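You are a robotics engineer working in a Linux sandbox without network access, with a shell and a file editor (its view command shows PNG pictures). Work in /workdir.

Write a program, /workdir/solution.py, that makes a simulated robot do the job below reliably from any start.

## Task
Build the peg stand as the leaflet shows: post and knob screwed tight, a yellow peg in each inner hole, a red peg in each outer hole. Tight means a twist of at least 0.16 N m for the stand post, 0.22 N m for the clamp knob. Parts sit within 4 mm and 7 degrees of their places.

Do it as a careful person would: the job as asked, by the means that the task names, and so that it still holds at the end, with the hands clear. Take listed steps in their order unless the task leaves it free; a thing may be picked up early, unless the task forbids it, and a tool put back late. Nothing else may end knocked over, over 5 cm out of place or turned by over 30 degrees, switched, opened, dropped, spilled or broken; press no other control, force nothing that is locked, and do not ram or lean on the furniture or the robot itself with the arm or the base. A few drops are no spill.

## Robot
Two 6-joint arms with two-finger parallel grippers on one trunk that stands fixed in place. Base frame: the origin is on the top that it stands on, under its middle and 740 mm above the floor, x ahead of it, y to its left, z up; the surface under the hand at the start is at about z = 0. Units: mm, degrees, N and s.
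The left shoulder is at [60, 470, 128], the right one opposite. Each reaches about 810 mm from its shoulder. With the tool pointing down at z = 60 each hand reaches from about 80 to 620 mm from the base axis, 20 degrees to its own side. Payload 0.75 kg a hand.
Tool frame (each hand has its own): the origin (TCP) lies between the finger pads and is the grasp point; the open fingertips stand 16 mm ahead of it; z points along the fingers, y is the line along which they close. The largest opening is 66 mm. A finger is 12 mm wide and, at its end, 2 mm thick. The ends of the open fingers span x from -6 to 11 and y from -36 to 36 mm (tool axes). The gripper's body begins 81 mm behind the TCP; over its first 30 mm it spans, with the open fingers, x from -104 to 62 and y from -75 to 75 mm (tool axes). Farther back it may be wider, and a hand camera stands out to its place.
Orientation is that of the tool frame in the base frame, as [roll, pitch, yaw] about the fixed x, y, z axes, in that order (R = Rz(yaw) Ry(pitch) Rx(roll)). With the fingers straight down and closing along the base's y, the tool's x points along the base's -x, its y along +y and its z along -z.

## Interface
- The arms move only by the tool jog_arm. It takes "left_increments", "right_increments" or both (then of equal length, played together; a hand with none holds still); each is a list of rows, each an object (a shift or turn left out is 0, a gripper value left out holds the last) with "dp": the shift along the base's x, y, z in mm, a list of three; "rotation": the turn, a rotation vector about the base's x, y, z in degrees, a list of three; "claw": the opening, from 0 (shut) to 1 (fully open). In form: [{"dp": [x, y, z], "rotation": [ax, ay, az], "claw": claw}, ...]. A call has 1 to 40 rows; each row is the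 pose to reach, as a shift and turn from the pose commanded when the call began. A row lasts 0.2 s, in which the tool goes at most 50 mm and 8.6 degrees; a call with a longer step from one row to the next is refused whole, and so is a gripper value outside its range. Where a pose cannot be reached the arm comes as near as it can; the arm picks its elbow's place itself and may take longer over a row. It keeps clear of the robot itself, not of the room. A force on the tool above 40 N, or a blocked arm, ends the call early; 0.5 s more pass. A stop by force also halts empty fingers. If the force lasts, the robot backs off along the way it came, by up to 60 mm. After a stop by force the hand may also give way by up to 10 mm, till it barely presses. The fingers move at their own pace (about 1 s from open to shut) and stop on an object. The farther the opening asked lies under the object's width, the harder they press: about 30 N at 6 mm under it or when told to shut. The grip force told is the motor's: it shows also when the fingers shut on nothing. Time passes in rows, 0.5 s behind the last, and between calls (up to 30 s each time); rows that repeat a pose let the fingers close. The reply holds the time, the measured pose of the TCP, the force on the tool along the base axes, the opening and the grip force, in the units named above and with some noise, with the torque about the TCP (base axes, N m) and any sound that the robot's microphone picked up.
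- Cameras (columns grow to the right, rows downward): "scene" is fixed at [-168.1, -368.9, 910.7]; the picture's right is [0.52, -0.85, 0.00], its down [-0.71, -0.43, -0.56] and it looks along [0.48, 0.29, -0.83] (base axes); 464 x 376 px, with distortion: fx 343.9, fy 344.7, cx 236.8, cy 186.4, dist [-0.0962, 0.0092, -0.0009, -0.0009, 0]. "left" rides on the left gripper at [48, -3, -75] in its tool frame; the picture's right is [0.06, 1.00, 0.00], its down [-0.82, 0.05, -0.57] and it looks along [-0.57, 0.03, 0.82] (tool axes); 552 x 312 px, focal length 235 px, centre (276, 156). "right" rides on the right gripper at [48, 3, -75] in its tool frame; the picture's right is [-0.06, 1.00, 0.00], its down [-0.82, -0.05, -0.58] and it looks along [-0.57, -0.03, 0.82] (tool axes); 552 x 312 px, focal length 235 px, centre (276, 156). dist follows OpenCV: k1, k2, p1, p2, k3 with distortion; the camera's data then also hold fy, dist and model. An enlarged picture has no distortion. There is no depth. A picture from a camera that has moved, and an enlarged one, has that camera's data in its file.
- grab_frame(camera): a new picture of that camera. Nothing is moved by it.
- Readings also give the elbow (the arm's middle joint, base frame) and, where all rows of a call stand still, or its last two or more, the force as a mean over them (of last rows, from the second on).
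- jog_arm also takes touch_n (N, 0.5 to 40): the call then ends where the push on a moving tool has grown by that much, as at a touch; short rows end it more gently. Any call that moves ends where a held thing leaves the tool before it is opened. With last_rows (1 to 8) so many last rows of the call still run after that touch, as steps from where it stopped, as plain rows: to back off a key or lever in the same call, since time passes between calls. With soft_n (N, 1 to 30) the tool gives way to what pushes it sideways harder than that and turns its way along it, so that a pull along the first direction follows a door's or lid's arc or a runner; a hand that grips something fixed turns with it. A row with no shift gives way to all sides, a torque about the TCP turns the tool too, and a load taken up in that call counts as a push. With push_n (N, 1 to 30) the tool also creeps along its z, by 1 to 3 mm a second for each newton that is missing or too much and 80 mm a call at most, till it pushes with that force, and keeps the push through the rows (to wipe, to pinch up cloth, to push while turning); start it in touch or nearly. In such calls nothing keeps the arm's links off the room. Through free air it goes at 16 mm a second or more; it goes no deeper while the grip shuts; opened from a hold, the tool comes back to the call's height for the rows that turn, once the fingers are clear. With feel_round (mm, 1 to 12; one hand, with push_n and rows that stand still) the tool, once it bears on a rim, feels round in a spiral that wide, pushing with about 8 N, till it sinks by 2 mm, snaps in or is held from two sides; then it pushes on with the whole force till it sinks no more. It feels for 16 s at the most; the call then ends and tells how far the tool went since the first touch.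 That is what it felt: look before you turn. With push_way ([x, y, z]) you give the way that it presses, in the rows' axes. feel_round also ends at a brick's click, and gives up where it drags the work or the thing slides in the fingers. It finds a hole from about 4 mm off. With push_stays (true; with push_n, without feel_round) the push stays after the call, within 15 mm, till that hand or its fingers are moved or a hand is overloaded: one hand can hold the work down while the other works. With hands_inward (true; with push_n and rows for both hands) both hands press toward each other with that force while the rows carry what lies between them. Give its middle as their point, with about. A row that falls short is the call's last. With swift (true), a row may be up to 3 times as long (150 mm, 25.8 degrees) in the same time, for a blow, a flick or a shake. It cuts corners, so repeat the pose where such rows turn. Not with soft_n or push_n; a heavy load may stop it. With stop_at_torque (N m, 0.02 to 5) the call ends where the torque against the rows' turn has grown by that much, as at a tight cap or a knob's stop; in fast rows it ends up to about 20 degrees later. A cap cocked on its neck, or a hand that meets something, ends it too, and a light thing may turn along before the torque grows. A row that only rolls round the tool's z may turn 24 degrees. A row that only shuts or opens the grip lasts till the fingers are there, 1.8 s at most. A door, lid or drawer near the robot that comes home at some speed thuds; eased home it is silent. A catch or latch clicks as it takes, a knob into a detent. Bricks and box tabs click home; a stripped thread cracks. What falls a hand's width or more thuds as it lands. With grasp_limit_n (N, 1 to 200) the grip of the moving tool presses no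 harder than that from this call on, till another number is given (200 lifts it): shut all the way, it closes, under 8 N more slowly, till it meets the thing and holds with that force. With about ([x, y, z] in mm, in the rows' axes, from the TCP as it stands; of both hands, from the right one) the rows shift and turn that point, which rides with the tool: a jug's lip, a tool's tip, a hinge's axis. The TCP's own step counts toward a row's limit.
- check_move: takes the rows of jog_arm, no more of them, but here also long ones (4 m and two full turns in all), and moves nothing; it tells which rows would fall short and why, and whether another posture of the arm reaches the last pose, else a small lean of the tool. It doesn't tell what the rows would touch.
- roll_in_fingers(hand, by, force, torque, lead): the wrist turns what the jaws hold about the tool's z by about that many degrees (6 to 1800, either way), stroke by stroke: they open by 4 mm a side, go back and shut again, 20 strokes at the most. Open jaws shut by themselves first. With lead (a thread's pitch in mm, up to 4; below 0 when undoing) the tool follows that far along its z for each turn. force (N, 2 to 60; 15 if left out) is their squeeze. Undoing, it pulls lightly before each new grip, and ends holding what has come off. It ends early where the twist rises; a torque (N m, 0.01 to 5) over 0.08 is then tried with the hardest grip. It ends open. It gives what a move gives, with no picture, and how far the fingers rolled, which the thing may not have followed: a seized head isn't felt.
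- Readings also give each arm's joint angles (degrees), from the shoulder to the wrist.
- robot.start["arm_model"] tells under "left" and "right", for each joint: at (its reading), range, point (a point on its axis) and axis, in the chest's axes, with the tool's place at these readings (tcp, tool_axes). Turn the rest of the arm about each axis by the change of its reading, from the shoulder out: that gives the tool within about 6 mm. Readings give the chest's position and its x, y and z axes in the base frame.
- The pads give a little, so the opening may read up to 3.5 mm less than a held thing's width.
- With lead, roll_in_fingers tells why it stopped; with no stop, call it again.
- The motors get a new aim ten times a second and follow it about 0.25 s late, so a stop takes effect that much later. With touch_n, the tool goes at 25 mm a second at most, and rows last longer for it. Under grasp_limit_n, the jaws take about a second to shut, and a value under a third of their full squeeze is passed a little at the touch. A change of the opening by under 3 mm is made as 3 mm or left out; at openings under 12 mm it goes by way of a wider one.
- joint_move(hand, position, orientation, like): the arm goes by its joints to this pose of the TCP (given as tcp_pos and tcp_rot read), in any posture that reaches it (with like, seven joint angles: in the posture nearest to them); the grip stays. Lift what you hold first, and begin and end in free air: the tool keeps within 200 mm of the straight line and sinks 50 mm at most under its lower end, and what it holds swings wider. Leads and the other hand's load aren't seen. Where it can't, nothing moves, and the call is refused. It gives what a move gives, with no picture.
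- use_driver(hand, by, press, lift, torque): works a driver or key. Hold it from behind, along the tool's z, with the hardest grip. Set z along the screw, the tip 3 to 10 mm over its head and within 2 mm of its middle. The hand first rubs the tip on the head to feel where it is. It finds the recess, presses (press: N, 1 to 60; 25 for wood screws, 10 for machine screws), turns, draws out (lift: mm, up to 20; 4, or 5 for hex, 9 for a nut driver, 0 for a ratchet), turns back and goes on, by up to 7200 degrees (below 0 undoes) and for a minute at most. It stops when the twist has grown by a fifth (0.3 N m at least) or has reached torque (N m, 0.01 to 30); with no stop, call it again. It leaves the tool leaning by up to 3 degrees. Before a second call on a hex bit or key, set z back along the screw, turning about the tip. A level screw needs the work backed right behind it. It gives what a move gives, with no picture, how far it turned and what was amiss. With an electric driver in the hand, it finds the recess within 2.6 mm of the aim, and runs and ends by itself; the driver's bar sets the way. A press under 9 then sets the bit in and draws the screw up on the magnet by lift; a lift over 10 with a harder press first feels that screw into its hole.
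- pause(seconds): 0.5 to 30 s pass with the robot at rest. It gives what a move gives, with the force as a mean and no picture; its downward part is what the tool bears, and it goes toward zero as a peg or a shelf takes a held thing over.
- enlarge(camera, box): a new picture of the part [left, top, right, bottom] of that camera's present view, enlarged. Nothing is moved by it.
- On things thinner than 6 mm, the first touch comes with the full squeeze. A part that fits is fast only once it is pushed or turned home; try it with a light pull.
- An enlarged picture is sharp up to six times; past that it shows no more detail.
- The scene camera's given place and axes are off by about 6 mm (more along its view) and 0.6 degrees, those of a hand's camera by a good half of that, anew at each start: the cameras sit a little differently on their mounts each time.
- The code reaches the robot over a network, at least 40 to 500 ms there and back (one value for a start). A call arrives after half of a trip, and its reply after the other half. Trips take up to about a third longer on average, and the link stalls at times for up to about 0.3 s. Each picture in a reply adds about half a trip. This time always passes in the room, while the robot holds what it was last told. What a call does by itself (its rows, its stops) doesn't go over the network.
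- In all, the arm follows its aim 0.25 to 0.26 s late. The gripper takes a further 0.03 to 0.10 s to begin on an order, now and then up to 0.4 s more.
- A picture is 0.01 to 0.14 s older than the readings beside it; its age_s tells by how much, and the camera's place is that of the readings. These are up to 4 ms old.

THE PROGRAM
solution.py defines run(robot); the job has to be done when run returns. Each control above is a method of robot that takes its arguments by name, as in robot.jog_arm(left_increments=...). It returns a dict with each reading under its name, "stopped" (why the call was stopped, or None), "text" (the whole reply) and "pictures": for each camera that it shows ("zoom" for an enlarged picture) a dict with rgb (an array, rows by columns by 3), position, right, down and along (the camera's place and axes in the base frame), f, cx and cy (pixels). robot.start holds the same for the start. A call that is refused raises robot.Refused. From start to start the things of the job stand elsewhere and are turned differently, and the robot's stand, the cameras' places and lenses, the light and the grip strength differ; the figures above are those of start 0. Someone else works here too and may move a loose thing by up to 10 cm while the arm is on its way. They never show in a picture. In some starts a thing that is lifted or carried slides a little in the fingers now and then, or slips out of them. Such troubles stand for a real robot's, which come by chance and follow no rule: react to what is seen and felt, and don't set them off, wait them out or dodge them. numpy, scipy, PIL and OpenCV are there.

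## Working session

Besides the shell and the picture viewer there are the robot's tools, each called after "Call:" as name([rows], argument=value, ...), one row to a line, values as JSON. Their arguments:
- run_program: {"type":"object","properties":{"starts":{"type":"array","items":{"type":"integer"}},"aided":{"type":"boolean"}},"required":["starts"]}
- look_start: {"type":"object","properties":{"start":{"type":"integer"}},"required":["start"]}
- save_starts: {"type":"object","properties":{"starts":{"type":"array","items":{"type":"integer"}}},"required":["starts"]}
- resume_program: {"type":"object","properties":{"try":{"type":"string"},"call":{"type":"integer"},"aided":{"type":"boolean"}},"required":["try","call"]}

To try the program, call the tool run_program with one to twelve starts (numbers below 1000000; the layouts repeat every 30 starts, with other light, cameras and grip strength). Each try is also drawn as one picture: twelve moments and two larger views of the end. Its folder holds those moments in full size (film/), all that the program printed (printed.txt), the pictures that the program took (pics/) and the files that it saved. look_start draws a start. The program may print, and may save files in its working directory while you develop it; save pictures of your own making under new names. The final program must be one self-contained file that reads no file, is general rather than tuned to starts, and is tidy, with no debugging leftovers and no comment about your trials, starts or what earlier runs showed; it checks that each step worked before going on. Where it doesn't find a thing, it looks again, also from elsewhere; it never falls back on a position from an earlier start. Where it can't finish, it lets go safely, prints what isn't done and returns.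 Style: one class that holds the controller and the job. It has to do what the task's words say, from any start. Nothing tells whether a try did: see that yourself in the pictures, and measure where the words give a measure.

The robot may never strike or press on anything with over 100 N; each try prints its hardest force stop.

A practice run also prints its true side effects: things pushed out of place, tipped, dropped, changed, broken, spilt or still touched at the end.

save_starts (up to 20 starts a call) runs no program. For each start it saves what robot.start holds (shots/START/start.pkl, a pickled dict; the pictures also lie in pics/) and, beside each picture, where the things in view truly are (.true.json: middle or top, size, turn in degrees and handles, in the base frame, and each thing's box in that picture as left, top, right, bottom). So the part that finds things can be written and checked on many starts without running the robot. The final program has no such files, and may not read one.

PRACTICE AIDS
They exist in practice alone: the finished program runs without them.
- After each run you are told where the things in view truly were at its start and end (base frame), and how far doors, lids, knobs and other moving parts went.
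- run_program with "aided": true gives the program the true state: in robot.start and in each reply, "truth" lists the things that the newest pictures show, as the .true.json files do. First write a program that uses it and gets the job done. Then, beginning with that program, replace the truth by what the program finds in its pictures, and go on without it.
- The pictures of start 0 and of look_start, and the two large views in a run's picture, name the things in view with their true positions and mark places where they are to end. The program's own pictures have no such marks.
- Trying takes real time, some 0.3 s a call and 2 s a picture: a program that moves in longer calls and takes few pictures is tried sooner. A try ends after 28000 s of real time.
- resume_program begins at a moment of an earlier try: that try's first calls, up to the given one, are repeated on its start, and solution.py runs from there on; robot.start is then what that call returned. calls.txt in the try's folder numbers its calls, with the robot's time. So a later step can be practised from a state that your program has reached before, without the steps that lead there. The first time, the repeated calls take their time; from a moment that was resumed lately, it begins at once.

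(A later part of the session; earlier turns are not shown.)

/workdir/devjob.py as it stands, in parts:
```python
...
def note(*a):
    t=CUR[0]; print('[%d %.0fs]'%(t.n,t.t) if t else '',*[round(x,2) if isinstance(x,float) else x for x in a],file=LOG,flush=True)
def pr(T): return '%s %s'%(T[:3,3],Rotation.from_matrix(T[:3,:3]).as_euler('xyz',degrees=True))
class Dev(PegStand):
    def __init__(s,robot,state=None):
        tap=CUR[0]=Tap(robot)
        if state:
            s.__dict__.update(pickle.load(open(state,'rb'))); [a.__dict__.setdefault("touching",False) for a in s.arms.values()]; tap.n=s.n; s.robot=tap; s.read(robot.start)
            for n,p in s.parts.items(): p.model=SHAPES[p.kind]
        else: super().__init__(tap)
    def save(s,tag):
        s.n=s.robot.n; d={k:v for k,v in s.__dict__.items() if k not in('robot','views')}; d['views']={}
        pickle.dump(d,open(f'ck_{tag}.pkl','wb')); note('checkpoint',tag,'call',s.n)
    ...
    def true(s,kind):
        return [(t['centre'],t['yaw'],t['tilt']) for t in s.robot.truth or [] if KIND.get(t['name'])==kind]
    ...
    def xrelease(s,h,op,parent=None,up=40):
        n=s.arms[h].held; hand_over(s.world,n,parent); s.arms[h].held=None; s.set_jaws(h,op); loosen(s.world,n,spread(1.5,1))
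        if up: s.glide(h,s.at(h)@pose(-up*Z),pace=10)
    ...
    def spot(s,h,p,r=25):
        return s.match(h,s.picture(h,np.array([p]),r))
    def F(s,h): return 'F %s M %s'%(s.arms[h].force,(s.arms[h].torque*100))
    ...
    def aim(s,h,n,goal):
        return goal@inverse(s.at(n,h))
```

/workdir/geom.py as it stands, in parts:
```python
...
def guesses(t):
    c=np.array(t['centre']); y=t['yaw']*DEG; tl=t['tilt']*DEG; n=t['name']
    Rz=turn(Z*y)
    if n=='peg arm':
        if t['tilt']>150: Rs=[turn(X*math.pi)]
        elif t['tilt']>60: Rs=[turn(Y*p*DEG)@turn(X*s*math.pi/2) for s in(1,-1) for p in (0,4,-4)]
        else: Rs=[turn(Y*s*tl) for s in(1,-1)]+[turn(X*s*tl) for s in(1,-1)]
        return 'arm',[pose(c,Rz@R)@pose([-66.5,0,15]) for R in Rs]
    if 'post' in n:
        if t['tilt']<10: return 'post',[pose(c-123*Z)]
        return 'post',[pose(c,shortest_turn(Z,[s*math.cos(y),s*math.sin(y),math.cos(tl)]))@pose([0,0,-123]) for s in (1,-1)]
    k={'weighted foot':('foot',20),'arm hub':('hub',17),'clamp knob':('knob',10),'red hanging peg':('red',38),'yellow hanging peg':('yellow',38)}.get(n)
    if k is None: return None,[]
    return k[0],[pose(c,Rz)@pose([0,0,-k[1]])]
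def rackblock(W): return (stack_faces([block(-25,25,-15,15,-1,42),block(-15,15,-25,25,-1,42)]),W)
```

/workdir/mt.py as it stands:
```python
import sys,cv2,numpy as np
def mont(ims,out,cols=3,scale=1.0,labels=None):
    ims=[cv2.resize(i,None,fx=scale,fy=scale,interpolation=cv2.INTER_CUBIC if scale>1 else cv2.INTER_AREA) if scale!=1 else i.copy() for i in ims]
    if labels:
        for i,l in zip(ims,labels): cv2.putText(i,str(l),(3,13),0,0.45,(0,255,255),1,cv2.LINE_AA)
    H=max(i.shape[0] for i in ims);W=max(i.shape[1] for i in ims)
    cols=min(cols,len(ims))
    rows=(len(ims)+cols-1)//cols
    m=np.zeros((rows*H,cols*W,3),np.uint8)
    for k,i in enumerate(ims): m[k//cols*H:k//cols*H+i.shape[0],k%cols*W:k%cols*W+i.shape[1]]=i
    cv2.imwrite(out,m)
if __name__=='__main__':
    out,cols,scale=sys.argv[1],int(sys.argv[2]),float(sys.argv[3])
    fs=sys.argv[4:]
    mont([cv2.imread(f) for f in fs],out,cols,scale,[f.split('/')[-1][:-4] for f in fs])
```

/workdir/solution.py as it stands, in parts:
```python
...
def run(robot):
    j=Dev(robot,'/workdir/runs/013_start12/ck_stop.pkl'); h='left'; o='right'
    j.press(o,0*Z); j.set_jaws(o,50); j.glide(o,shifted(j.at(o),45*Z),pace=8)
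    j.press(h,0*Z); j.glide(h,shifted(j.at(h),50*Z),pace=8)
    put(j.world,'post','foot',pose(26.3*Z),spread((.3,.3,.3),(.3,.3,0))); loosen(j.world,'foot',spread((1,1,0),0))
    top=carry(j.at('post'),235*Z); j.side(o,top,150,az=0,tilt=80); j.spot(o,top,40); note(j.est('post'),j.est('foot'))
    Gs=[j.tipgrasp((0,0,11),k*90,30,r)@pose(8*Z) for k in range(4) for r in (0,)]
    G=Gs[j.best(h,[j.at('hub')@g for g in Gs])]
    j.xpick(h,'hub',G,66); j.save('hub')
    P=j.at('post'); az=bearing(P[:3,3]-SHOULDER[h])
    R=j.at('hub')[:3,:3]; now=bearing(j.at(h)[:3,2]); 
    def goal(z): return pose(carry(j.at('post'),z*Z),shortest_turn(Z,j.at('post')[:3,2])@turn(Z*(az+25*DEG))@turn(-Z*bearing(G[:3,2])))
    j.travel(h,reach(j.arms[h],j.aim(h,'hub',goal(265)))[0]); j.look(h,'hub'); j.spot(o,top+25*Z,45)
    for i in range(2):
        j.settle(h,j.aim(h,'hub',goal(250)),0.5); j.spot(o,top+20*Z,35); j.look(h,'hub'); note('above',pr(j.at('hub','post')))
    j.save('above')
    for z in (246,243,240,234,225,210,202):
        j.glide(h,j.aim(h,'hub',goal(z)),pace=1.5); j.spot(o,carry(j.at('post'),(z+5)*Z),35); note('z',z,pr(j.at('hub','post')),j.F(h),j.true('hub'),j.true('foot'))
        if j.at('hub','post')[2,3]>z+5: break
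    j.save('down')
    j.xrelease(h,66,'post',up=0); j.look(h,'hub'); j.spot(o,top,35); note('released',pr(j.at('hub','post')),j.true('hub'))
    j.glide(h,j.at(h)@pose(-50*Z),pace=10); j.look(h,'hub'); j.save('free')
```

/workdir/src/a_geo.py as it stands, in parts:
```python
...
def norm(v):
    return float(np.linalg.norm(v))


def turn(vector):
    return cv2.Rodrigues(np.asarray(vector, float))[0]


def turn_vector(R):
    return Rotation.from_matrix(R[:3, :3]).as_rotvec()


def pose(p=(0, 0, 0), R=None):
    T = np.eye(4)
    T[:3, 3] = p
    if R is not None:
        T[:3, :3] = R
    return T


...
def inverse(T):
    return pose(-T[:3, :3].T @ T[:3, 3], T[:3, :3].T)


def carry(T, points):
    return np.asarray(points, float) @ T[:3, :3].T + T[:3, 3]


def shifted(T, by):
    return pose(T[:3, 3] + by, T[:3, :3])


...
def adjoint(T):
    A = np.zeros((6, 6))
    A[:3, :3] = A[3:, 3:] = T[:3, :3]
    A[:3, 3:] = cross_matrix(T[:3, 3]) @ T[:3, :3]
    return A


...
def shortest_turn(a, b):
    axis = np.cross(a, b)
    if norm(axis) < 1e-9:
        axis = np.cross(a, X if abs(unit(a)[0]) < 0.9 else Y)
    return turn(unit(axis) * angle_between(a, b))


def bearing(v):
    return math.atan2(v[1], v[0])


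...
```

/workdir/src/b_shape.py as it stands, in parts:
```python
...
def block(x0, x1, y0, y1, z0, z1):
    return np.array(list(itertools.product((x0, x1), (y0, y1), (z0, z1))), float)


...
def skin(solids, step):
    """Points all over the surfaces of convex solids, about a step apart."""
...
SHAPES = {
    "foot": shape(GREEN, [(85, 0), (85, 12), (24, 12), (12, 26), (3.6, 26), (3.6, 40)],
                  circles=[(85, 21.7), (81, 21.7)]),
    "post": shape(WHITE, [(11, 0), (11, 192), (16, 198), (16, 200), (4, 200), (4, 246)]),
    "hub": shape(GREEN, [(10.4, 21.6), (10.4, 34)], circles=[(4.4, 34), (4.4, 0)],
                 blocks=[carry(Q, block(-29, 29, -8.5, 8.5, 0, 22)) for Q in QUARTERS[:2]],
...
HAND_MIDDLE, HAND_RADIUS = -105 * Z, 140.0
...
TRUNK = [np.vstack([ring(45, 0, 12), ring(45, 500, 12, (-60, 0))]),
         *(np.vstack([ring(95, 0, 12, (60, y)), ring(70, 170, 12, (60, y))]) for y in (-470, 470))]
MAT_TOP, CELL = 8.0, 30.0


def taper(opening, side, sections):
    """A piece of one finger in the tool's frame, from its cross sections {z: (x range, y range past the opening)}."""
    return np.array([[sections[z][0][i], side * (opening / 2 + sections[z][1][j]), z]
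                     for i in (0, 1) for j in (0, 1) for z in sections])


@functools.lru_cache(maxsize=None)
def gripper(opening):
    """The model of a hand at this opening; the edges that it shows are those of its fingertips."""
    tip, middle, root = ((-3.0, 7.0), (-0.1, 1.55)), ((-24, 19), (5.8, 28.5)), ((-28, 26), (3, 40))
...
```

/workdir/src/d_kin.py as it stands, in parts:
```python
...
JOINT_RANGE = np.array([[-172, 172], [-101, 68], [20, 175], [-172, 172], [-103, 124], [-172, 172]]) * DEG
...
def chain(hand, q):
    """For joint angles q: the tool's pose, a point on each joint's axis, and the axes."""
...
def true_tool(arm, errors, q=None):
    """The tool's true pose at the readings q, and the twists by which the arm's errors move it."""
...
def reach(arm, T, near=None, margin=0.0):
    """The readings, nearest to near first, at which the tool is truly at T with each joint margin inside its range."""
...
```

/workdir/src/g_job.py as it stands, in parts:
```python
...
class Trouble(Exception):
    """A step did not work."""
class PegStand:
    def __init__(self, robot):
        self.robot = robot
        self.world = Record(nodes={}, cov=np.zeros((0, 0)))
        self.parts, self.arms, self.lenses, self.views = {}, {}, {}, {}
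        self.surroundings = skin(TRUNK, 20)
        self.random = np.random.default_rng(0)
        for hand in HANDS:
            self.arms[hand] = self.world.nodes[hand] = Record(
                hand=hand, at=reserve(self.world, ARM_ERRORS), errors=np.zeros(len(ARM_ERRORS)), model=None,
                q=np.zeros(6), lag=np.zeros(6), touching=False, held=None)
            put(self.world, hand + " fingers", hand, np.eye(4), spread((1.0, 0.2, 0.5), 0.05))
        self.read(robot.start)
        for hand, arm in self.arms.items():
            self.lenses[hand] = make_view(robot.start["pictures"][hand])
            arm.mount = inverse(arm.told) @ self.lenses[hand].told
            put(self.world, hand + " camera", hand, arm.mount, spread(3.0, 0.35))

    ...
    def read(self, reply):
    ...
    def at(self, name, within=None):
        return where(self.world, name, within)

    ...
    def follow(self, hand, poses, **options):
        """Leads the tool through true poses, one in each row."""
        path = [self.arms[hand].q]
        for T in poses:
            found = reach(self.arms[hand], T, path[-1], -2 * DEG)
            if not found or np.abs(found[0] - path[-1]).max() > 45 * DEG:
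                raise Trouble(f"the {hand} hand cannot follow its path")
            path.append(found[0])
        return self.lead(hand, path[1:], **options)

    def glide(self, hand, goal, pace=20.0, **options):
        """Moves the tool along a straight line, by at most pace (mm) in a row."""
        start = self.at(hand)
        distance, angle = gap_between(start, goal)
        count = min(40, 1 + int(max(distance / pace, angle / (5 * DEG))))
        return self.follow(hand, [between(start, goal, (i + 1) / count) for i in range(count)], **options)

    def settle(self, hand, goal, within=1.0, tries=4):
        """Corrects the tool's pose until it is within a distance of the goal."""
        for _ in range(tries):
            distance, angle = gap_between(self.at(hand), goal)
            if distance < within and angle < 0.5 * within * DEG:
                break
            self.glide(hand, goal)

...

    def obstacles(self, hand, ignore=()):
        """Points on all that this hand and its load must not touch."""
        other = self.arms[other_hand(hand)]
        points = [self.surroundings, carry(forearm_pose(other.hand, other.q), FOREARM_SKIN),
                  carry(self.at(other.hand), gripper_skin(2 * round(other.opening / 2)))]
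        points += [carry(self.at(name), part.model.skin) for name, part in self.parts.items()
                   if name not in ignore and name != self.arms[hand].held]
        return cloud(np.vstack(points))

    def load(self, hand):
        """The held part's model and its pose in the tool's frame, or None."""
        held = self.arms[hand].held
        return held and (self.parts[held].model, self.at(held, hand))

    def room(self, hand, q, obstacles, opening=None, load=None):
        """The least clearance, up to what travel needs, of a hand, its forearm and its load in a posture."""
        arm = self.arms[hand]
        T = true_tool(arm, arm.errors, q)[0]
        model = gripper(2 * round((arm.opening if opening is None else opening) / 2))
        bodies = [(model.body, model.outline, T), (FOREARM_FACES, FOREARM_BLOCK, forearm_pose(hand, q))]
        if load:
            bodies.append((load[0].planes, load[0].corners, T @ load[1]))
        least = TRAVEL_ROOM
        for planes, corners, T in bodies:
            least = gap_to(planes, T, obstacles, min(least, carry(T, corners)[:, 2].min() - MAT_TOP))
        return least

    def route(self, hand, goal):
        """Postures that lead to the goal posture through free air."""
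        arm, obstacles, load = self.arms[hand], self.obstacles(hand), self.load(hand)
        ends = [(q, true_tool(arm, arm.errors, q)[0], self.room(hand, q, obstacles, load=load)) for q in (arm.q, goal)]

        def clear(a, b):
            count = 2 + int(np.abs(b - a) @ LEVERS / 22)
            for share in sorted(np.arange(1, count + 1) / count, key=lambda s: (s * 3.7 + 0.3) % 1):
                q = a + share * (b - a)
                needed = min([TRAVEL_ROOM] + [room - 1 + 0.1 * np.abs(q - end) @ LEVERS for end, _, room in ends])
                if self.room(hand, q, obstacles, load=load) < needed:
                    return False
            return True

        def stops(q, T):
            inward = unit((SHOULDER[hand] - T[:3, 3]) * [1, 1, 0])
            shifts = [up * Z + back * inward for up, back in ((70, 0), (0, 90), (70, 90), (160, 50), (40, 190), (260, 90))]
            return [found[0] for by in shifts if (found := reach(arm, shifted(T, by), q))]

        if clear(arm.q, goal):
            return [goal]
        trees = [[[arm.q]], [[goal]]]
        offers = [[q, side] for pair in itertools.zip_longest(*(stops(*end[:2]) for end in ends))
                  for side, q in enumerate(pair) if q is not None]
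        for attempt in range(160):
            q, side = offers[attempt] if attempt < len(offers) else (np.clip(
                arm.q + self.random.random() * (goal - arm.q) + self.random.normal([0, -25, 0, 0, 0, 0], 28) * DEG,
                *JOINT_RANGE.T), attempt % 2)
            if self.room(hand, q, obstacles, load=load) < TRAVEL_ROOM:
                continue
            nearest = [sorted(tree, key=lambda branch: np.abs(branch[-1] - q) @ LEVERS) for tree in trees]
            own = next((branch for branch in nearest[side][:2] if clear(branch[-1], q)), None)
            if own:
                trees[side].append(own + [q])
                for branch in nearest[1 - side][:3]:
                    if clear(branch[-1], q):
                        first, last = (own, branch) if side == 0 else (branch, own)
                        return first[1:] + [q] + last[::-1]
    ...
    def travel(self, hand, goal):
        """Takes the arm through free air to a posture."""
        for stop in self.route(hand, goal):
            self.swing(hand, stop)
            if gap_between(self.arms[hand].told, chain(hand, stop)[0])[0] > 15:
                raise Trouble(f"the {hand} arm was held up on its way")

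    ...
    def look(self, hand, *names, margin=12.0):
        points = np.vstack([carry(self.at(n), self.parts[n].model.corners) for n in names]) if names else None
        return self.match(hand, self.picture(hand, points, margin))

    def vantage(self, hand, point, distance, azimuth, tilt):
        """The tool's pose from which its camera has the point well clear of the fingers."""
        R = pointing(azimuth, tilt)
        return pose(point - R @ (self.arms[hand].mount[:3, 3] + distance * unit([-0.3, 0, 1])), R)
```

View /workdir/v/a.png

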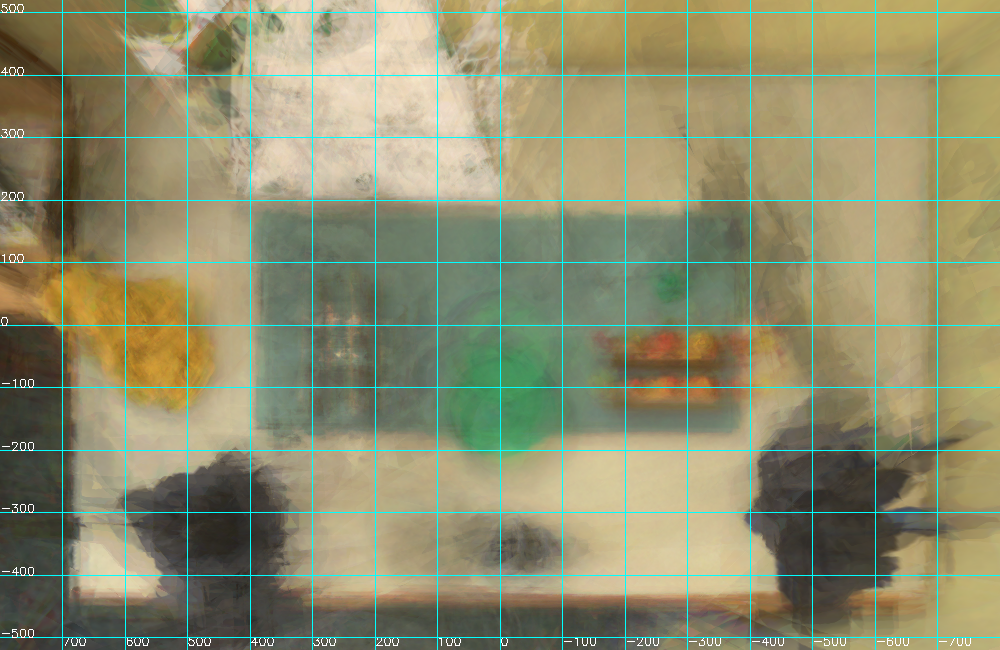

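```bash
cd /workdir; python - <<'EOF'
import re
p='src/b_shape.py'; s=open(p).read()
s=s.replace('''MAT_TOP, CELL = 8.0, 30.0
''','''MAT_TOP, CELL = 8.0, 30.0

# The workplace in the frame of the mat: what is fixed on the mat, what stands round it, and the walls.
MAT_SIZE, TABLE_SIZE = np.array([170.0, 380.0]), np.array([410.0, 680.0])
RAILS = [block(-150, 70, y - 5, y + 5, 8, 30) for y in (200, 280)]
RACKS = [block(x - 14, x + 14, -359, -169, 8, 50) for x in (-57.5, -122.5)]
CHOCK = block(55, 65, -170, -160, 8, 24)
LEAFLET = np.array([(x, y, z) for x, z in ((185, 0), (245, 285), (400, 285), (400, 0)) for y in (-10, 420)], float)
CLOTH = block(-140, 90, 440, 650, 0, 120)
FITTINGS = [*RAILS, *RACKS, CHOCK]
ELBOW_RADIUS = 55.0
''')
open(p,'w').write(s)
p='src/g_job.py'; s=open(p).read()
s=s.replace('''        self.surroundings = skin(TRUNK, 20)
''','''        self.surroundings, self.mat = skin(TRUNK, 20), None
''')
s=s.replace('''        least = TRAVEL_ROOM
        for planes, corners, T in bodies:
''','''        least = TRAVEL_ROOM
        if self.mat is not None:
            ends = np.abs(carry(inverse(self.mat), [chain(hand, q)[1][2], carry(T, HAND_MIDDLE), T[:3, 3]]))
            ends[0, 0] = 0
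            least = min(least, (TABLE_SIZE - ends[:, :2] - [[ELBOW_RADIUS], [110], [40]]).min())
        for planes, corners, T in bodies:
''')
s=s.replace('''    def obstacles(self''','''    def set_mat(self, T):
        self.mat = T
        self.surroundings = np.vstack([skin(TRUNK, 20), carry(T, skin(FITTINGS, 6)), carry(T, skin([LEAFLET, CLOTH], 20))])

    def obstacles(self''')
open(p,'w').write(s)
p='devjob.py'; s=open(p).read()
s=s.replace('''            for n,p in s.parts.items(): p.model=SHAPES[p.kind]
''','''            for n,p in s.parts.items(): p.model=SHAPES[p.kind]
            if getattr(s,'mat',None) is None: s.set_mat(pose([246.5,-270.5,0],turn(-4*DEG*Z))@pose([90,264,0]))
''')
open(p,'w').write(s)
EOF
```

```text
(no output)
```

Call:
resume_program(try="013_start12", call=207, aided=true)

```text
start 12: the program crashed; ended at 292 s after 4 calls; force stops 0; side effects: none; picture: runs/015_start12/film.png
truly, at the start (base frame, mm): weighted foot middle [314.0, -30.0, 28.0], turned 79.0 degrees; arm hub middle [388.0, 109.0, 25.0], turned -77.0 degrees; peg arm middle [197.0, 158.0, 10.0], turned 10.0 degrees; yellow hanging peg middle [220.0, -193.0, 46.0], turned -94.0 degrees; red hanging peg middle [213.0, -293.0, 46.0], turned -94.0 degrees; peg arm middle [203.0, 323.0, 14.0], turned -96.0 degrees; yellow hanging peg middle [281.0, -248.0, 46.0], turned -94.0 degrees; red hanging peg middle [217.0, -243.0, 46.0], turned -94.0 degrees; peg arm middle [337.0, 259.0, 27.0], turned 131.0 degrees; yellow hanging peg middle [274.0, -348.0, 46.0], turned -94.0 degrees; red hanging peg middle [285.0, -198.0, 46.0], turned -94.0 degrees; peg arm middle [461.0, 307.0, 14.0], turned -96.0 degrees; yellow hanging peg middle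 [209.0, -343.0, 46.0], turned -94.0 degrees; red hanging peg middle [278.0, -298.0, 46.0], turned -94.0 degrees; stand post middle [339.0, -218.0, 131.0], turned 76.0 degrees; clamp knob middle [341.0, -292.0, 18.0], turned -129.0 degrees
truly, at the end (base frame, mm): weighted foot middle [273.0, -68.0, 28.0], turned 78.0 degrees; arm hub middle [388.0, 108.0, 25.0], turned -77.0 degrees; peg arm middle [197.0, 158.0, 10.0], turned 10.0 degrees; yellow hanging peg middle [220.0, -194.0, 46.0], turned -94.0 degrees; red hanging peg middle [212.0, -293.0, 46.0], turned -94.0 degrees; peg arm middle [203.0, 323.0, 14.0], turned -96.0 degrees; yellow hanging peg middle [281.0, -249.0, 46.0], turned -94.0 degrees; red hanging peg middle [216.0, -244.0, 46.0], turned -94.0 degrees; peg arm middle [336.0, 258.0, 27.0], turned 131.0 degrees; yellow hanging peg middle [273.0, -348.0, 46.0], turned -94.0 degrees; red hanging peg middle [285.0, -199.0, 46.0], turned -94.0 degrees; peg arm middle [460.0, 306.0, 14.0], turned -97.0 degrees; yellow hanging peg middle [208.0, -343.0, 46.0], turned -94.0 degrees; red hanging peg middle [277.0, -298.0, 46.0], turned -94.0 degrees; stand post middle [273.0, -68.0, 157.0], turned 76.0 degrees; clamp knob middle [341.0, -292.0, 18.0], turned -129.0 degrees
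Traceback (most recent call last):
  File "solution.py", line 6, in run
    j.press(h,0*Z); j.glide(h,shifted(j.at(h),50*Z),pace=8)
                    ~~~~~~~^^^^^^^^^^^^^^^^^^^^^^^^^^^^^^^^
  File "/workdir/src/g_job.py", line 93, in glide
    return self.follow(hand, [between(start, goal, (i + 1) / count) for i in range(count)], **options)
           ~~~~~~~~~~~^^^^^^^^^^^^^^^^^^^^^^^^^^^^^^^^^^^^^^^^^^^^^^^^^^^^^^^^^^^^^^^^^^^^^^^^^^^^^^^^
  File "/workdir/src/g_job.py", line 84, in follow
    raise Trouble(f"the {hand} hand cannot follow its path")
lib.Trouble: the left hand cannot follow its path
```

```bash
cd /workdir; python - <<'EOF'
p='src/d_kin.py'; s=open(p).read()
s+='''

def edge_toward(arm, T, start):
    """Readings close to start at which the tool is as nearly at T as can be, and by how much (mm) it misses."""
    q, weights = start, np.r_[np.ones(3), np.full(3, 100.0)]
    for _ in range(5):
        tool, twists = true_tool(arm, arm.errors, q)
        rows = weights[:, None] * (adjoint(pose(-tool[:3, 3])) @ twists[:, :6])
        miss = weights * np.r_[T[:3, 3] - tool[:3, 3], turn_vector(T @ inverse(tool))]
        step = np.linalg.solve(rows.T @ rows + 4 * np.eye(6), rows.T @ miss + 4 * (start - q))
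        q = np.clip(q + step.clip(-0.3, 0.3), *(JOINT_RANGE + [-2 * DEG, 2 * DEG]).T)
        if np.abs(step).max() < 1e-4:
            break
    return q, norm(miss)
'''
open(p,'w').write(s)
p='src/g_job.py'; s=open(p).read()
s=s.replace('''            found = reach(self.arms[hand], T, path[-1], -2 * DEG)
            if not found or np.abs(found[0] - path[-1]).max() > 45 * DEG:
                raise Trouble(f"the {hand} hand cannot follow its path")
            path.append(found[0])
''','''            q, miss = edge_toward(self.arms[hand], T, path[-1])
            if miss > 6:
                raise Trouble(f"the {hand} hand cannot follow its path")
            path.append(q)
''')
open(p,'w').write(s)
EOF
cat > t1.py <<'EOF'
import os; os.chdir('/tmp')
import sys; sys.path.insert(0,'/workdir')
from devjob import *
j=Dev.__new__(Dev); j.__dict__.update(pickle.load(open('/workdir/runs/013_start12/ck_stop.pkl','rb')))
a=j.arms['left']; q=a.q; print(q/DEG); t=time.time()
for i in range(1,8):
    q,m=edge_toward(a,shifted(j.at('left'),7*i*Z),q); print(q/DEG,round(m,3))
print(time.time()-t)
EOF
python t1.py
```

```text
[-69.1  22.  115.2   3.   -8.    1.2]
[-69.1  21.  115.    3.1  -6.9   1.1] 0.003
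[-69.1  20.  114.8   3.3  -5.7   0.9] 0.005
[-69.1  19.1 114.6   3.6  -4.5   0.6] 0.008
[-69.1  18.1 114.3   4.1  -3.3   0.1] 0.017
[-69.1  17.2 114.    4.7  -2.1  -0.6] 0.042
[-69.1  16.4 113.7   5.2  -0.9  -1.1] 0.102
[-69.1  15.5 113.3   4.3   0.3  -0.2] 0.169
0.010437488555908203
```

Call:
resume_program(try="013_start12", call=207, aided=true)

```text
start 12: the program crashed; ended at 294 s after 5 calls; force stops 0; side effects: none; picture: runs/016_start12/film.png
truly, at the start (base frame, mm): weighted foot middle [314.0, -30.0, 28.0], turned 79.0 degrees; arm hub middle [388.0, 109.0, 25.0], turned -77.0 degrees; peg arm middle [197.0, 158.0, 10.0], turned 10.0 degrees; yellow hanging peg middle [220.0, -193.0, 46.0], turned -94.0 degrees; red hanging peg middle [213.0, -293.0, 46.0], turned -94.0 degrees; peg arm middle [203.0, 323.0, 14.0], turned -96.0 degrees; yellow hanging peg middle [281.0, -248.0, 46.0], turned -94.0 degrees; red hanging peg middle [217.0, -243.0, 46.0], turned -94.0 degrees; peg arm middle [337.0, 259.0, 27.0], turned 131.0 degrees; yellow hanging peg middle [274.0, -348.0, 46.0], turned -94.0 degrees; red hanging peg middle [285.0, -198.0, 46.0], turned -94.0 degrees; peg arm middle [461.0, 307.0, 14.0], turned -96.0 degrees; yellow hanging peg middle [209.0, -343.0, 46.0], turned -94.0 degrees; red hanging peg middle [278.0, -298.0, 46.0], turned -94.0 degrees; stand post middle [339.0, -218.0, 131.0], turned 76.0 degrees; clamp knob middle [341.0, -292.0, 18.0], turned -129.0 degrees
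truly, at the end (base frame, mm): weighted foot middle [273.0, -68.0, 28.0], turned 78.0 degrees; arm hub middle [388.0, 108.0, 25.0], turned -77.0 degrees; peg arm middle [197.0, 158.0, 10.0], turned 10.0 degrees; yellow hanging peg middle [220.0, -194.0, 46.0], turned -94.0 degrees; red hanging peg middle [212.0, -293.0, 46.0], turned -94.0 degrees; peg arm middle [203.0, 323.0, 14.0], turned -96.0 degrees; yellow hanging peg middle [281.0, -249.0, 46.0], turned -94.0 degrees; red hanging peg middle [216.0, -244.0, 46.0], turned -94.0 degrees; peg arm middle [336.0, 258.0, 27.0], turned 131.0 degrees; yellow hanging peg middle [273.0, -348.0, 46.0], turned -94.0 degrees; red hanging peg middle [285.0, -199.0, 46.0], turned -94.0 degrees; peg arm middle [460.0, 306.0, 14.0], turned -97.0 degrees; yellow hanging peg middle [208.0, -343.0, 46.0], turned -94.0 degrees; red hanging peg middle [277.0, -298.0, 46.0], turned -94.0 degrees; stand post middle [273.0, -68.0, 157.0], turned 76.0 degrees; clamp knob middle [341.0, -292.0, 18.0], turned -129.0 degrees
Traceback (most recent call last):
  File "solution.py", line 8, in run
    top=carry(j.at('post'),235*Z); j.side(o,top,150,az=0,tilt=80); j.spot(o,top,40); note(j.est('post'),j.est('foot'))
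                                   ~~~~~~^^^^^^^^^^^^^^^^^^^^^^^^
  File "/workdir/devjob.py", line 70, in side
    T=s.vantage(h,p,dist,bearing(p-SHOULDER[h])+az*DEG,tilt*DEG); s.travel(h,reach(s.arms[h],T)[0])
                                                                  ~~~~~~~~^^^^^^^^^^^^^^^^^^^^^^^^^
  File "/workdir/src/g_job.py", line 208, in travel
    for stop in self.route(hand, goal):
                ~~~~~~~~~~^^^^^^^^^^^^
  File "/workdir/src/g_job.py", line 204, in route
    raise Trouble(f"no free way for the {hand} hand")
lib.Trouble: no free way for the right hand
```

```bash
cd /workdir; python - <<'EOF'
p='src/g_job.py'; s=open(p).read()
s=s.replace('''            return [found[0] for by in shifts if (found := reach(arm, shifted(T, by), q))]
''','''            raised = [np.clip(q - np.array([0, a, b, 0, 0, 0]) * DEG, *JOINT_RANGE.T) for a, b in ((8, 4), (20, 0), (25, 15))]
            return [found[0] for by in shifts if (found := reach(arm, shifted(T, by), q))] + raised
''')
open(p,'w').write(s)
EOF
cat > t1.py <<'EOF'
import os; os.chdir('/tmp')
import sys; sys.path.insert(0,'/workdir')
from devjob import *
j=Dev.__new__(Dev); j.__dict__.update(pickle.load(open('/workdir/runs/013_start12/ck_stop.pkl','rb')))
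j.set_mat(pose([246.5,-270.5,0],turn(-4*DEG*Z))@pose([90,264,0]))
o='right'; a=j.arms[o]; a.q=reach(a,shifted(j.at(o),45*Z))[0]; a.opening=50
p=carry(j.at('foot'),261*Z)
T=j.vantage(o,p,150,bearing(p-SHOULDER[o]),80*DEG); g=reach(a,T)[0]; ob=j.obstacles(o)
print(g/DEG,j.room(o,g,ob),j.room(o,a.q,ob)); t=time.time()
print(np.array(j.route(o,g))/DEG,time.time()-t)
EOF
python t1.py
```

```text
[ 61.3 -28.8 138.6  -0.5 -10.5   2.2] 22.0 19.02796745300293Traceback (most recent call last):
  File "/workdir/t1.py", line 10, in <module>
    print(np.array(j.route(o,g))/DEG,time.time()-t)
                   ~~~~~~~^^^^^
  File "/workdir/src/g_job.py", line 205, in route
    raise Trouble(f"no free way for the {hand} hand")
lib.Trouble: no free way for the right hand
```

```bash
cd /workdir; cat >> t1.py <<'EOF'
EOF
sed -i '$d' t1.py; cat >> t1.py <<'EOF'
for d in ([0,8,4,0,0,0],[0,20,0,0,0,0],[0,25,15,0,0,0]):
    e=a.q-np.array(d)*DEG; print([round(j.room(o,q,ob)) for q in np.linspace(a.q,e,10)],[round(j.room(o,q,ob)) for q in np.linspace(e,g,14)])
for d in ([0,8,4,0,0,0],[0,20,0,0,0,0],[0,0,30,0,0,0]):
    f=g-np.array(d)*DEG; print([round(j.room(o,q,ob)) for q in np.linspace(g,f,10)],[round(j.room(o,q,ob)) for q in np.linspace(e,f,14)])
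EOF
python t1.py
```

```text
[ 61.3 -28.8 138.6  -0.5 -10.5   2.2] 22.0 19.02796745300293
[19, 18, 17, 20, 22, 22, 22, 22, 22, 22] [22, 22, 22, 22, 22, 22, 22, 14, 8, 7, 7, 15, 22, 22]
[19, 15, 22, 22, 22, 22, 22, 22, 22, 22] [22, 22, 22, 22, 22, 22, 22, 22, 22, 22, 20, 22, 22, 22]
[19, 22, 22, 22, 22, 22, 22, 22, 22, 22] [22, 22, 22, 22, 22, 22, 22, 22, 22, 22, 22, 22, 22, 22]
[22, 22, 22, 22, 22, 22, 22, 22, 22, 22] [22, 22, 22, 22, 22, 22, 22, 22, 22, 22, 22, 22, 22, 22]
[22, 22, 22, 22, 22, 16, 6, -3, -12, -20] [22, 22, 22, 22, 22, 22, 22, 22, 22, 22, 22, 9, -6, -20]
[22, 22, 22, 22, 22, 22, 22, 22, 22, 22] [22, 22, 22, 22, 22, 22, 22, 22, 22, 22, 22, 22, 22, 22]
```

```bash
cd /workdir; python - <<'EOF'
p='src/g_job.py'; s=open(p).read()
s=s.replace('''    def route(self, hand, goal):
        """Postures that lead to the goal posture through free air."""''','''    def route(self, hand, goal, wanted):
        """Postures that lead to the goal posture with the wanted clearance, or None."""''')
s=s.replace('''min([TRAVEL_ROOM] + [room - 1 + 0.1 * np.abs(q - end) @ LEVERS for end, _, room in ends])''','''min([wanted] + [min(room - 1, 0.7 * room) + 0.06 * np.abs(q - end) @ LEVERS for end, _, room in ends])''')
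s=s.replace('''            if self.room(hand, q, obstacles, load=load) < TRAVEL_ROOM:
                continue''','''            if self.room(hand, q, obstacles, load=load) < wanted:
                continue''')
s=s.replace('''        raise Trouble(f"no free way for the {hand} hand")

''','''        return None

''')
s=s.replace('''        for stop in self.route(hand, goal):
''','''        stops = self.route(hand, goal, TRAVEL_ROOM) or self.route(hand, goal, TRAVEL_ROOM / 2)
        if not stops:
            raise Trouble(f"no free way for the {hand} hand")
        for stop in stops:
''')
open(p,'w').write(s)
EOF
head -9 t1.py > t3.py; echo "print(np.array(j.route(o,g,22))/DEG,time.time()-t)" >> t3.py; python t3.py
```

```text
[ 61.3 -28.8 138.6  -0.5 -10.5   2.2] 22.0 19.02796745300293
[[  61.8   15.9   41.3    1.4  110.4 -132.5]
 [  61.4  -32.   127.     4.1    4.3   -2.3]
 [  61.3  -28.8  138.6   -0.5  -10.5    2.2]] 0.0719761848449707
```

Call:
resume_program(try="013_start12", call=207, aided=true)

```text
start 12: the program crashed; ended at 326 s after 32 calls; force stops 0; side effects: drip hub is still touched; picture: runs/017_start12/film.png
truly, at the start (base frame, mm): weighted foot middle [314.0, -30.0, 28.0], turned 79.0 degrees; arm hub middle [388.0, 109.0, 25.0], turned -77.0 degrees; peg arm middle [197.0, 158.0, 10.0], turned 10.0 degrees; yellow hanging peg middle [220.0, -193.0, 46.0], turned -94.0 degrees; red hanging peg middle [213.0, -293.0, 46.0], turned -94.0 degrees; peg arm middle [203.0, 323.0, 14.0], turned -96.0 degrees; yellow hanging peg middle [281.0, -248.0, 46.0], turned -94.0 degrees; red hanging peg middle [217.0, -243.0, 46.0], turned -94.0 degrees; peg arm middle [337.0, 259.0, 27.0], turned 131.0 degrees; yellow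 hanging peg middle [274.0, -348.0, 46.0], turned -94.0 degrees; red hanging peg middle [285.0, -198.0, 46.0], turned -94.0 degrees; peg arm middle [461.0, 307.0, 14.0], turned -96.0 degrees; yellow hanging peg middle [209.0, -343.0, 46.0], turned -94.0 degrees; red hanging peg middle [278.0, -298.0, 46.0], turned -94.0 degrees; stand post middle [339.0, -218.0, 131.0], turned 76.0 degrees; clamp knob middle [341.0, -292.0, 18.0], turned -129.0 degrees
truly, at the end (base frame, mm): weighted foot middle [273.0, -68.0, 28.0], turned 78.0 degrees; arm hub middle [387.0, 107.0, 64.0], turned -77.0 degrees; peg arm middle [197.0, 158.0, 10.0], turned 10.0 degrees; peg arm middle [203.0, 323.0, 14.0], turned -96.0 degrees; yellow hanging peg middle [281.0, -249.0, 46.0], turned -94.0 degrees; peg arm middle [336.0, 258.0, 27.0], turned 131.0 degrees; yellow hanging peg middle [273.0, -348.0, 46.0], turned -94.0 degrees; red hanging peg middle [285.0, -199.0, 46.0], turned -94.0 degrees; yellow hanging peg middle [208.0, -343.0, 46.0], turned -94.0 degrees; red hanging peg middle [277.0, -298.0, 46.0], turned -94.0 degrees; stand post middle [273.0, -68.0, 157.0], turned 76.0 degrees; clamp knob middle [341.0, -292.0, 18.0], turned -129.0 degrees; peg stand board middle [354.0, -14.0, 27.0], turned -94.0 degrees; peg stand leaflet middle [665.0, 206.0, 133.0], turned -95.0 degrees
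Traceback (most recent call last):
  File "solution.py", line 15, in run
    j.travel(h,reach(j.arms[h],j.aim(h,'hub',goal(265)))[0]); j.look(h,'hub'); j.spot(o,top+25*Z,45)
               ~~~~~~~~~~~~~~~~~~~~~~~~~~~~~~~~~~~~~~~~~^^^
IndexError: list index out of range
```

```bash
cd /workdir; cut -c1-260 runs/017_start12/log.txt; cat > solution.py <<'EOF'
import sys; sys.path.insert(0,'/workdir')
from devjob import *
def run(robot):
    j=Dev(robot,'/workdir/runs/017_start12/ck_hub.pkl'); h='left'; o='right'
    top=carry(j.at('post'),235*Z); G=j.at(h,'hub')
    P=j.at('post'); az=bearing(P[:3,3]-SHOULDER[h])
    def goal(z): return pose(carry(j.at('post'),z*Z),shortest_turn(Z,j.at('post')[:3,2])@turn(Z*(az+3*DEG))@turn(-Z*bearing(G[:3,2])))
    j.travel(h,reach(j.arms[h],j.aim(h,'hub',goal(260)))[0]); j.look(h,'hub'); j.spot(o,top+25*Z,45)
    for i in range(2):
        j.settle(h,j.aim(h,'hub',goal(250)),0.5); j.spot(o,top+20*Z,35); j.look(h,'hub'); note('above',pr(j.at('hub','post')))
    j.save('above')
    for z in (246,243,240,234,225,210,202):
        j.glide(h,j.aim(h,'hub',goal(z)),pace=1.5); j.spot(o,carry(j.at('post'),(z+5)*Z),35); note('z',z,pr(j.at('hub','post')),j.F(h),j.true('hub'),j.true('foot'))
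        if j.at('hub','post')[2,3]>z+5: break
    j.save('down')
    j.xrelease(h,66,'post',up=0); j.look(h,'hub'); j.spot(o,top,35); note('released',pr(j.at('hub','post')),j.true('hub'))
    j.glide(h,j.at(h)@pose(-50*Z),pace=10); j.look(h,'hub'); j.save('free')
EOF
```

```text
[221 305s]   see right f577 chi 3 post:0.84 rightfingers:0.85
[221 305s] post mid [272.2 -64.6 157.1] z [-0.2 -0.  57.3] yaw -0.0 foot mid [272.8 -64.6  27.9] z [-0.2 -0.1 57.3] yaw -0.0
[221 305s] best (np.float64(0.898659023966381), 0, array([-41.8,  21.6, 106.6, -32.1,  30.8,  64.8])) (np.float64(1.0594658661914185), 2, array([ -53.8,   56.2,   42.7,   14.9,  107.8, -152.7])) (np.float64(1.0602396188967198), 3, array([-39.5,  46.6,  61.2, -
[228 314s]   see left f465 chi 3 hub:0.88 leftfingers:0.87
[234 319s]   see left f363 chi 2 hub:0.88 leftfingers:0.87
[236 322s] at grasp [-0.5 -0.8  0.3] [-0.   0.3 -0.3]
[237 323s] shut 57.2 19.6 [-0.3 -0.9  0.3] [ 0.1  0.3 -0.2]
[238 325s] lifted 57.2 [ 0.4 -0.3 -5.1] None
[239 325s]   see left f328 chi 19 hub:0.88 knob:0.82 leftfingers:0.88
[239 325s] in hand [-0.5 -0.   0.4] [0.1 0.3 0.3] hub mid [387.2 109.9  64.2] z [ 0.2  0.2 57.3] yaw -76.9 [([387.0, 107.0, 64.0], -77.0, 0)]
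[239 325s] checkpoint hub call 239
```

Call:
resume_program(try="017_start12", call=239, aided=true)

```text
start 12: the program ran to its end; ended at 357 s after 32 calls; force stops 0; side effects: none; picture: runs/018_start12/film.png
truly, at the start (base frame, mm): weighted foot middle [314.0, -30.0, 28.0], turned 79.0 degrees; arm hub middle [388.0, 109.0, 25.0], turned -77.0 degrees; peg arm middle [197.0, 158.0, 10.0], turned 10.0 degrees; yellow hanging peg middle [220.0, -193.0, 46.0], turned -94.0 degrees; red hanging peg middle [213.0, -293.0, 46.0], turned -94.0 degrees; peg arm middle [203.0, 323.0, 14.0], turned -96.0 degrees; yellow hanging peg middle [281.0, -248.0, 46.0], turned -94.0 degrees; red hanging peg middle [217.0, -243.0, 46.0], turned -94.0 degrees; peg arm middle [337.0, 259.0, 27.0], turned 131.0 degrees; yellow hanging peg middle [274.0, -348.0, 46.0], turned -94.0 degrees; red hanging peg middle [285.0, -198.0, 46.0], turned -94.0 degrees; peg arm middle [461.0, 307.0, 14.0], turned -96.0 degrees; yellow hanging peg middle [209.0, -343.0, 46.0], turned -94.0 degrees; red hanging peg middle [278.0, -298.0, 46.0], turned -94.0 degrees; stand post middle [339.0, -218.0, 131.0], turned 76.0 degrees; clamp knob middle [341.0, -292.0, 18.0], turned -129.0 degrees
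truly, at the end (base frame, mm): weighted foot middle [273.0, -67.0, 28.0], turned 78.0 degrees; arm hub middle [273.0, -67.0, 251.0], turned -63.0 degrees; peg arm middle [197.0, 158.0, 10.0], turned 10.0 degrees; yellow hanging peg middle [220.0, -194.0, 46.0], turned -94.0 degrees; red hanging peg middle [212.0, -293.0, 46.0], turned -94.0 degrees; peg arm middle [203.0, 323.0, 14.0], turned -96.0 degrees; yellow hanging peg middle [281.0, -249.0, 46.0], turned -94.0 degrees; red hanging peg middle [216.0, -244.0, 46.0], turned -94.0 degrees; peg arm middle [336.0, 258.0, 27.0], turned 131.0 degrees; yellow hanging peg middle [273.0, -348.0, 46.0], turned -94.0 degrees; red hanging peg middle [285.0, -199.0, 46.0], turned -94.0 degrees; yellow hanging peg middle [208.0, -343.0, 46.0], turned -94.0 degrees; red hanging peg middle [277.0, -298.0, 46.0], turned -94.0 degrees; stand post middle [273.0, -67.0, 157.0], turned 76.0 degrees; clamp knob middle [341.0, -292.0, 18.0], turned -129.0 degrees; peg stand board middle [354.0, -14.0, 27.0], turned -94.0 degrees
```

```bash
cd /workdir; cut -c1-230 runs/018_start12/log.txt; ls runs/018_start12/o; python mt.py v/a.png 3 0.8 $(ls runs/018_start12/o/*.jpg | sed -n '1,2p;5,9p;14,16p')
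```

```text
[243 332s]   see left f328 chi 18 hub:0.87 yellow1:0.87 red1:0.79 yellow2:0.73 red2:0.78 yellow3:0.68 red3:0.73 yellow4:0.81 red4:0.72 post:0.87 knob:0.87 leftfingers:0.87
[244 332s]   see right f556 chi 2 hub:0.66 post:0.41 rightfingers:0.87
[249 337s]   see right f705 chi 2 hub:0.70 post:0.42 rightfingers:0.87
[250 337s]   see left f328 chi 11 hub:0.87 yellow1:0.72 red1:0.82 yellow2:0.71 red2:0.79 red3:0.72 yellow4:0.83 red4:0.69 post:0.84 knob:0.87 leftfingers:0.84
[250 337s] above [  0.    1.4 248.8] [  0.    0.7 -65.1]
[255 342s]   see right f705 chi 8 hub:0.66 post:0.45 rightfingers:0.87
[256 342s]   see left f328 chi 38 hub:0.88 yellow1:0.80 red1:0.79 yellow2:0.72 red2:0.79 yellow3:0.62 red3:0.74 yellow4:0.82 red4:0.73 post:0.86 knob:0.87 leftfingers:0.85
[256 342s] above [ -0.6   1.5 253.8] [ -0.2   0.2 -65. ]
[256 342s] checkpoint above call 256
[258 344s]   see right f705 chi 3 hub:0.69 post:0.45 rightfingers:0.86
[258 344s] z 246 [  0.6  -0.4 242.8] [ -0.2   0.1 -65.1] F [ 3.7 -9.3  3. ] M [ 5.  5. -8.] [([273.0, -67.0, 294.0], -65.0, 0)] [([273.0, -68.0, 28.0], 78.0, 0)]
[260 346s]   see right f697 chi 3 hub:0.70 post:0.43 rightfingers:0.87
[260 346s] z 243 [  0.7  -0.3 242.9] [ -0.2   0.1 -65.1] F [  6.7 -15.2   6.9] M [ 13.   9. -10.] [([273.0, -67.0, 294.0], -65.0, 0)] [([273.0, -68.0, 28.0], 78.0, 0)]
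[262 347s]   see right f691 chi 11 hub:0.75 post:0.42 rightfingers:0.86
[262 347s] z 240 [  0.8  -1.2 239.7] [  0.2   0.1 -65.2] F [  5.8 -15.6   8.2] M [10.  3. -8.] [([273.0, -68.0, 291.0], -65.0, 0)] [([273.0, -68.0, 28.0], 78.0, 0)]
[264 349s]   see right f679 chi 14 hub:0.88 post:0.39 rightfingers:0.86
[264 349s] z 234 [  1.5  -1.1 236.3] [ -0.1  -0.8 -64.8] F [  7.3 -16.8   7.3] M [  7.  -1. -13.] [([272.0, -67.0, 288.0], -65.0, 1)] [([273.0, -68.0, 28.0], 78.0, 0)]
[266 352s]   see right f665 chi 2 hub:0.87 post:0.46 rightfingers:0.86
[266 352s] z 225 [  1.6  -0.8 231.8] [  0.3  -1.1 -65.3] F [ 4.4 -8.7  3.4] M [-27.  -1.   5.] [([272.0, -66.0, 283.0], -65.0, 1)] [([273.0, -67.0, 28.0], 78.0, 0)]
[266 352s] checkpoint down call 266
[268 354s]   see left f336 chi 35 hub:0.29 yellow1:0.78 red1:0.81 yellow2:0.24 red2:0.80 yellow3:0.63 red3:0.60 yellow4:0.80 red4:0.35 post:0.30 leftfingers:0.85
[269 354s]   see right f666 chi 3 hub:0.57 post:0.59 rightfingers:0.83
[269 354s] released [  1.5  -0.3 232.5] [  0.5  -1.1 -64.3] [([273.0, -67.0, 251.0], -63.0, 0)]
[271 356s]   see left f476 chi 22 hub:0.25 yellow1:0.75 red1:0.83 yellow2:0.53 red2:0.81 yellow3:0.76 red3:0.48 yellow4:0.82 red4:0.74 post:0.33 knob:0.35 leftfingers:0.85
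[271 356s] checkpoint free call 271
0243.jpg
0244.jpg
0249.jpg
0250.jpg
0255.jpg
0256.jpg
0258.jpg
0260.jpg
0262.jpg
0264.jpg
0266.jpg
0268.jpg
0269.jpg
0271.jpg
```

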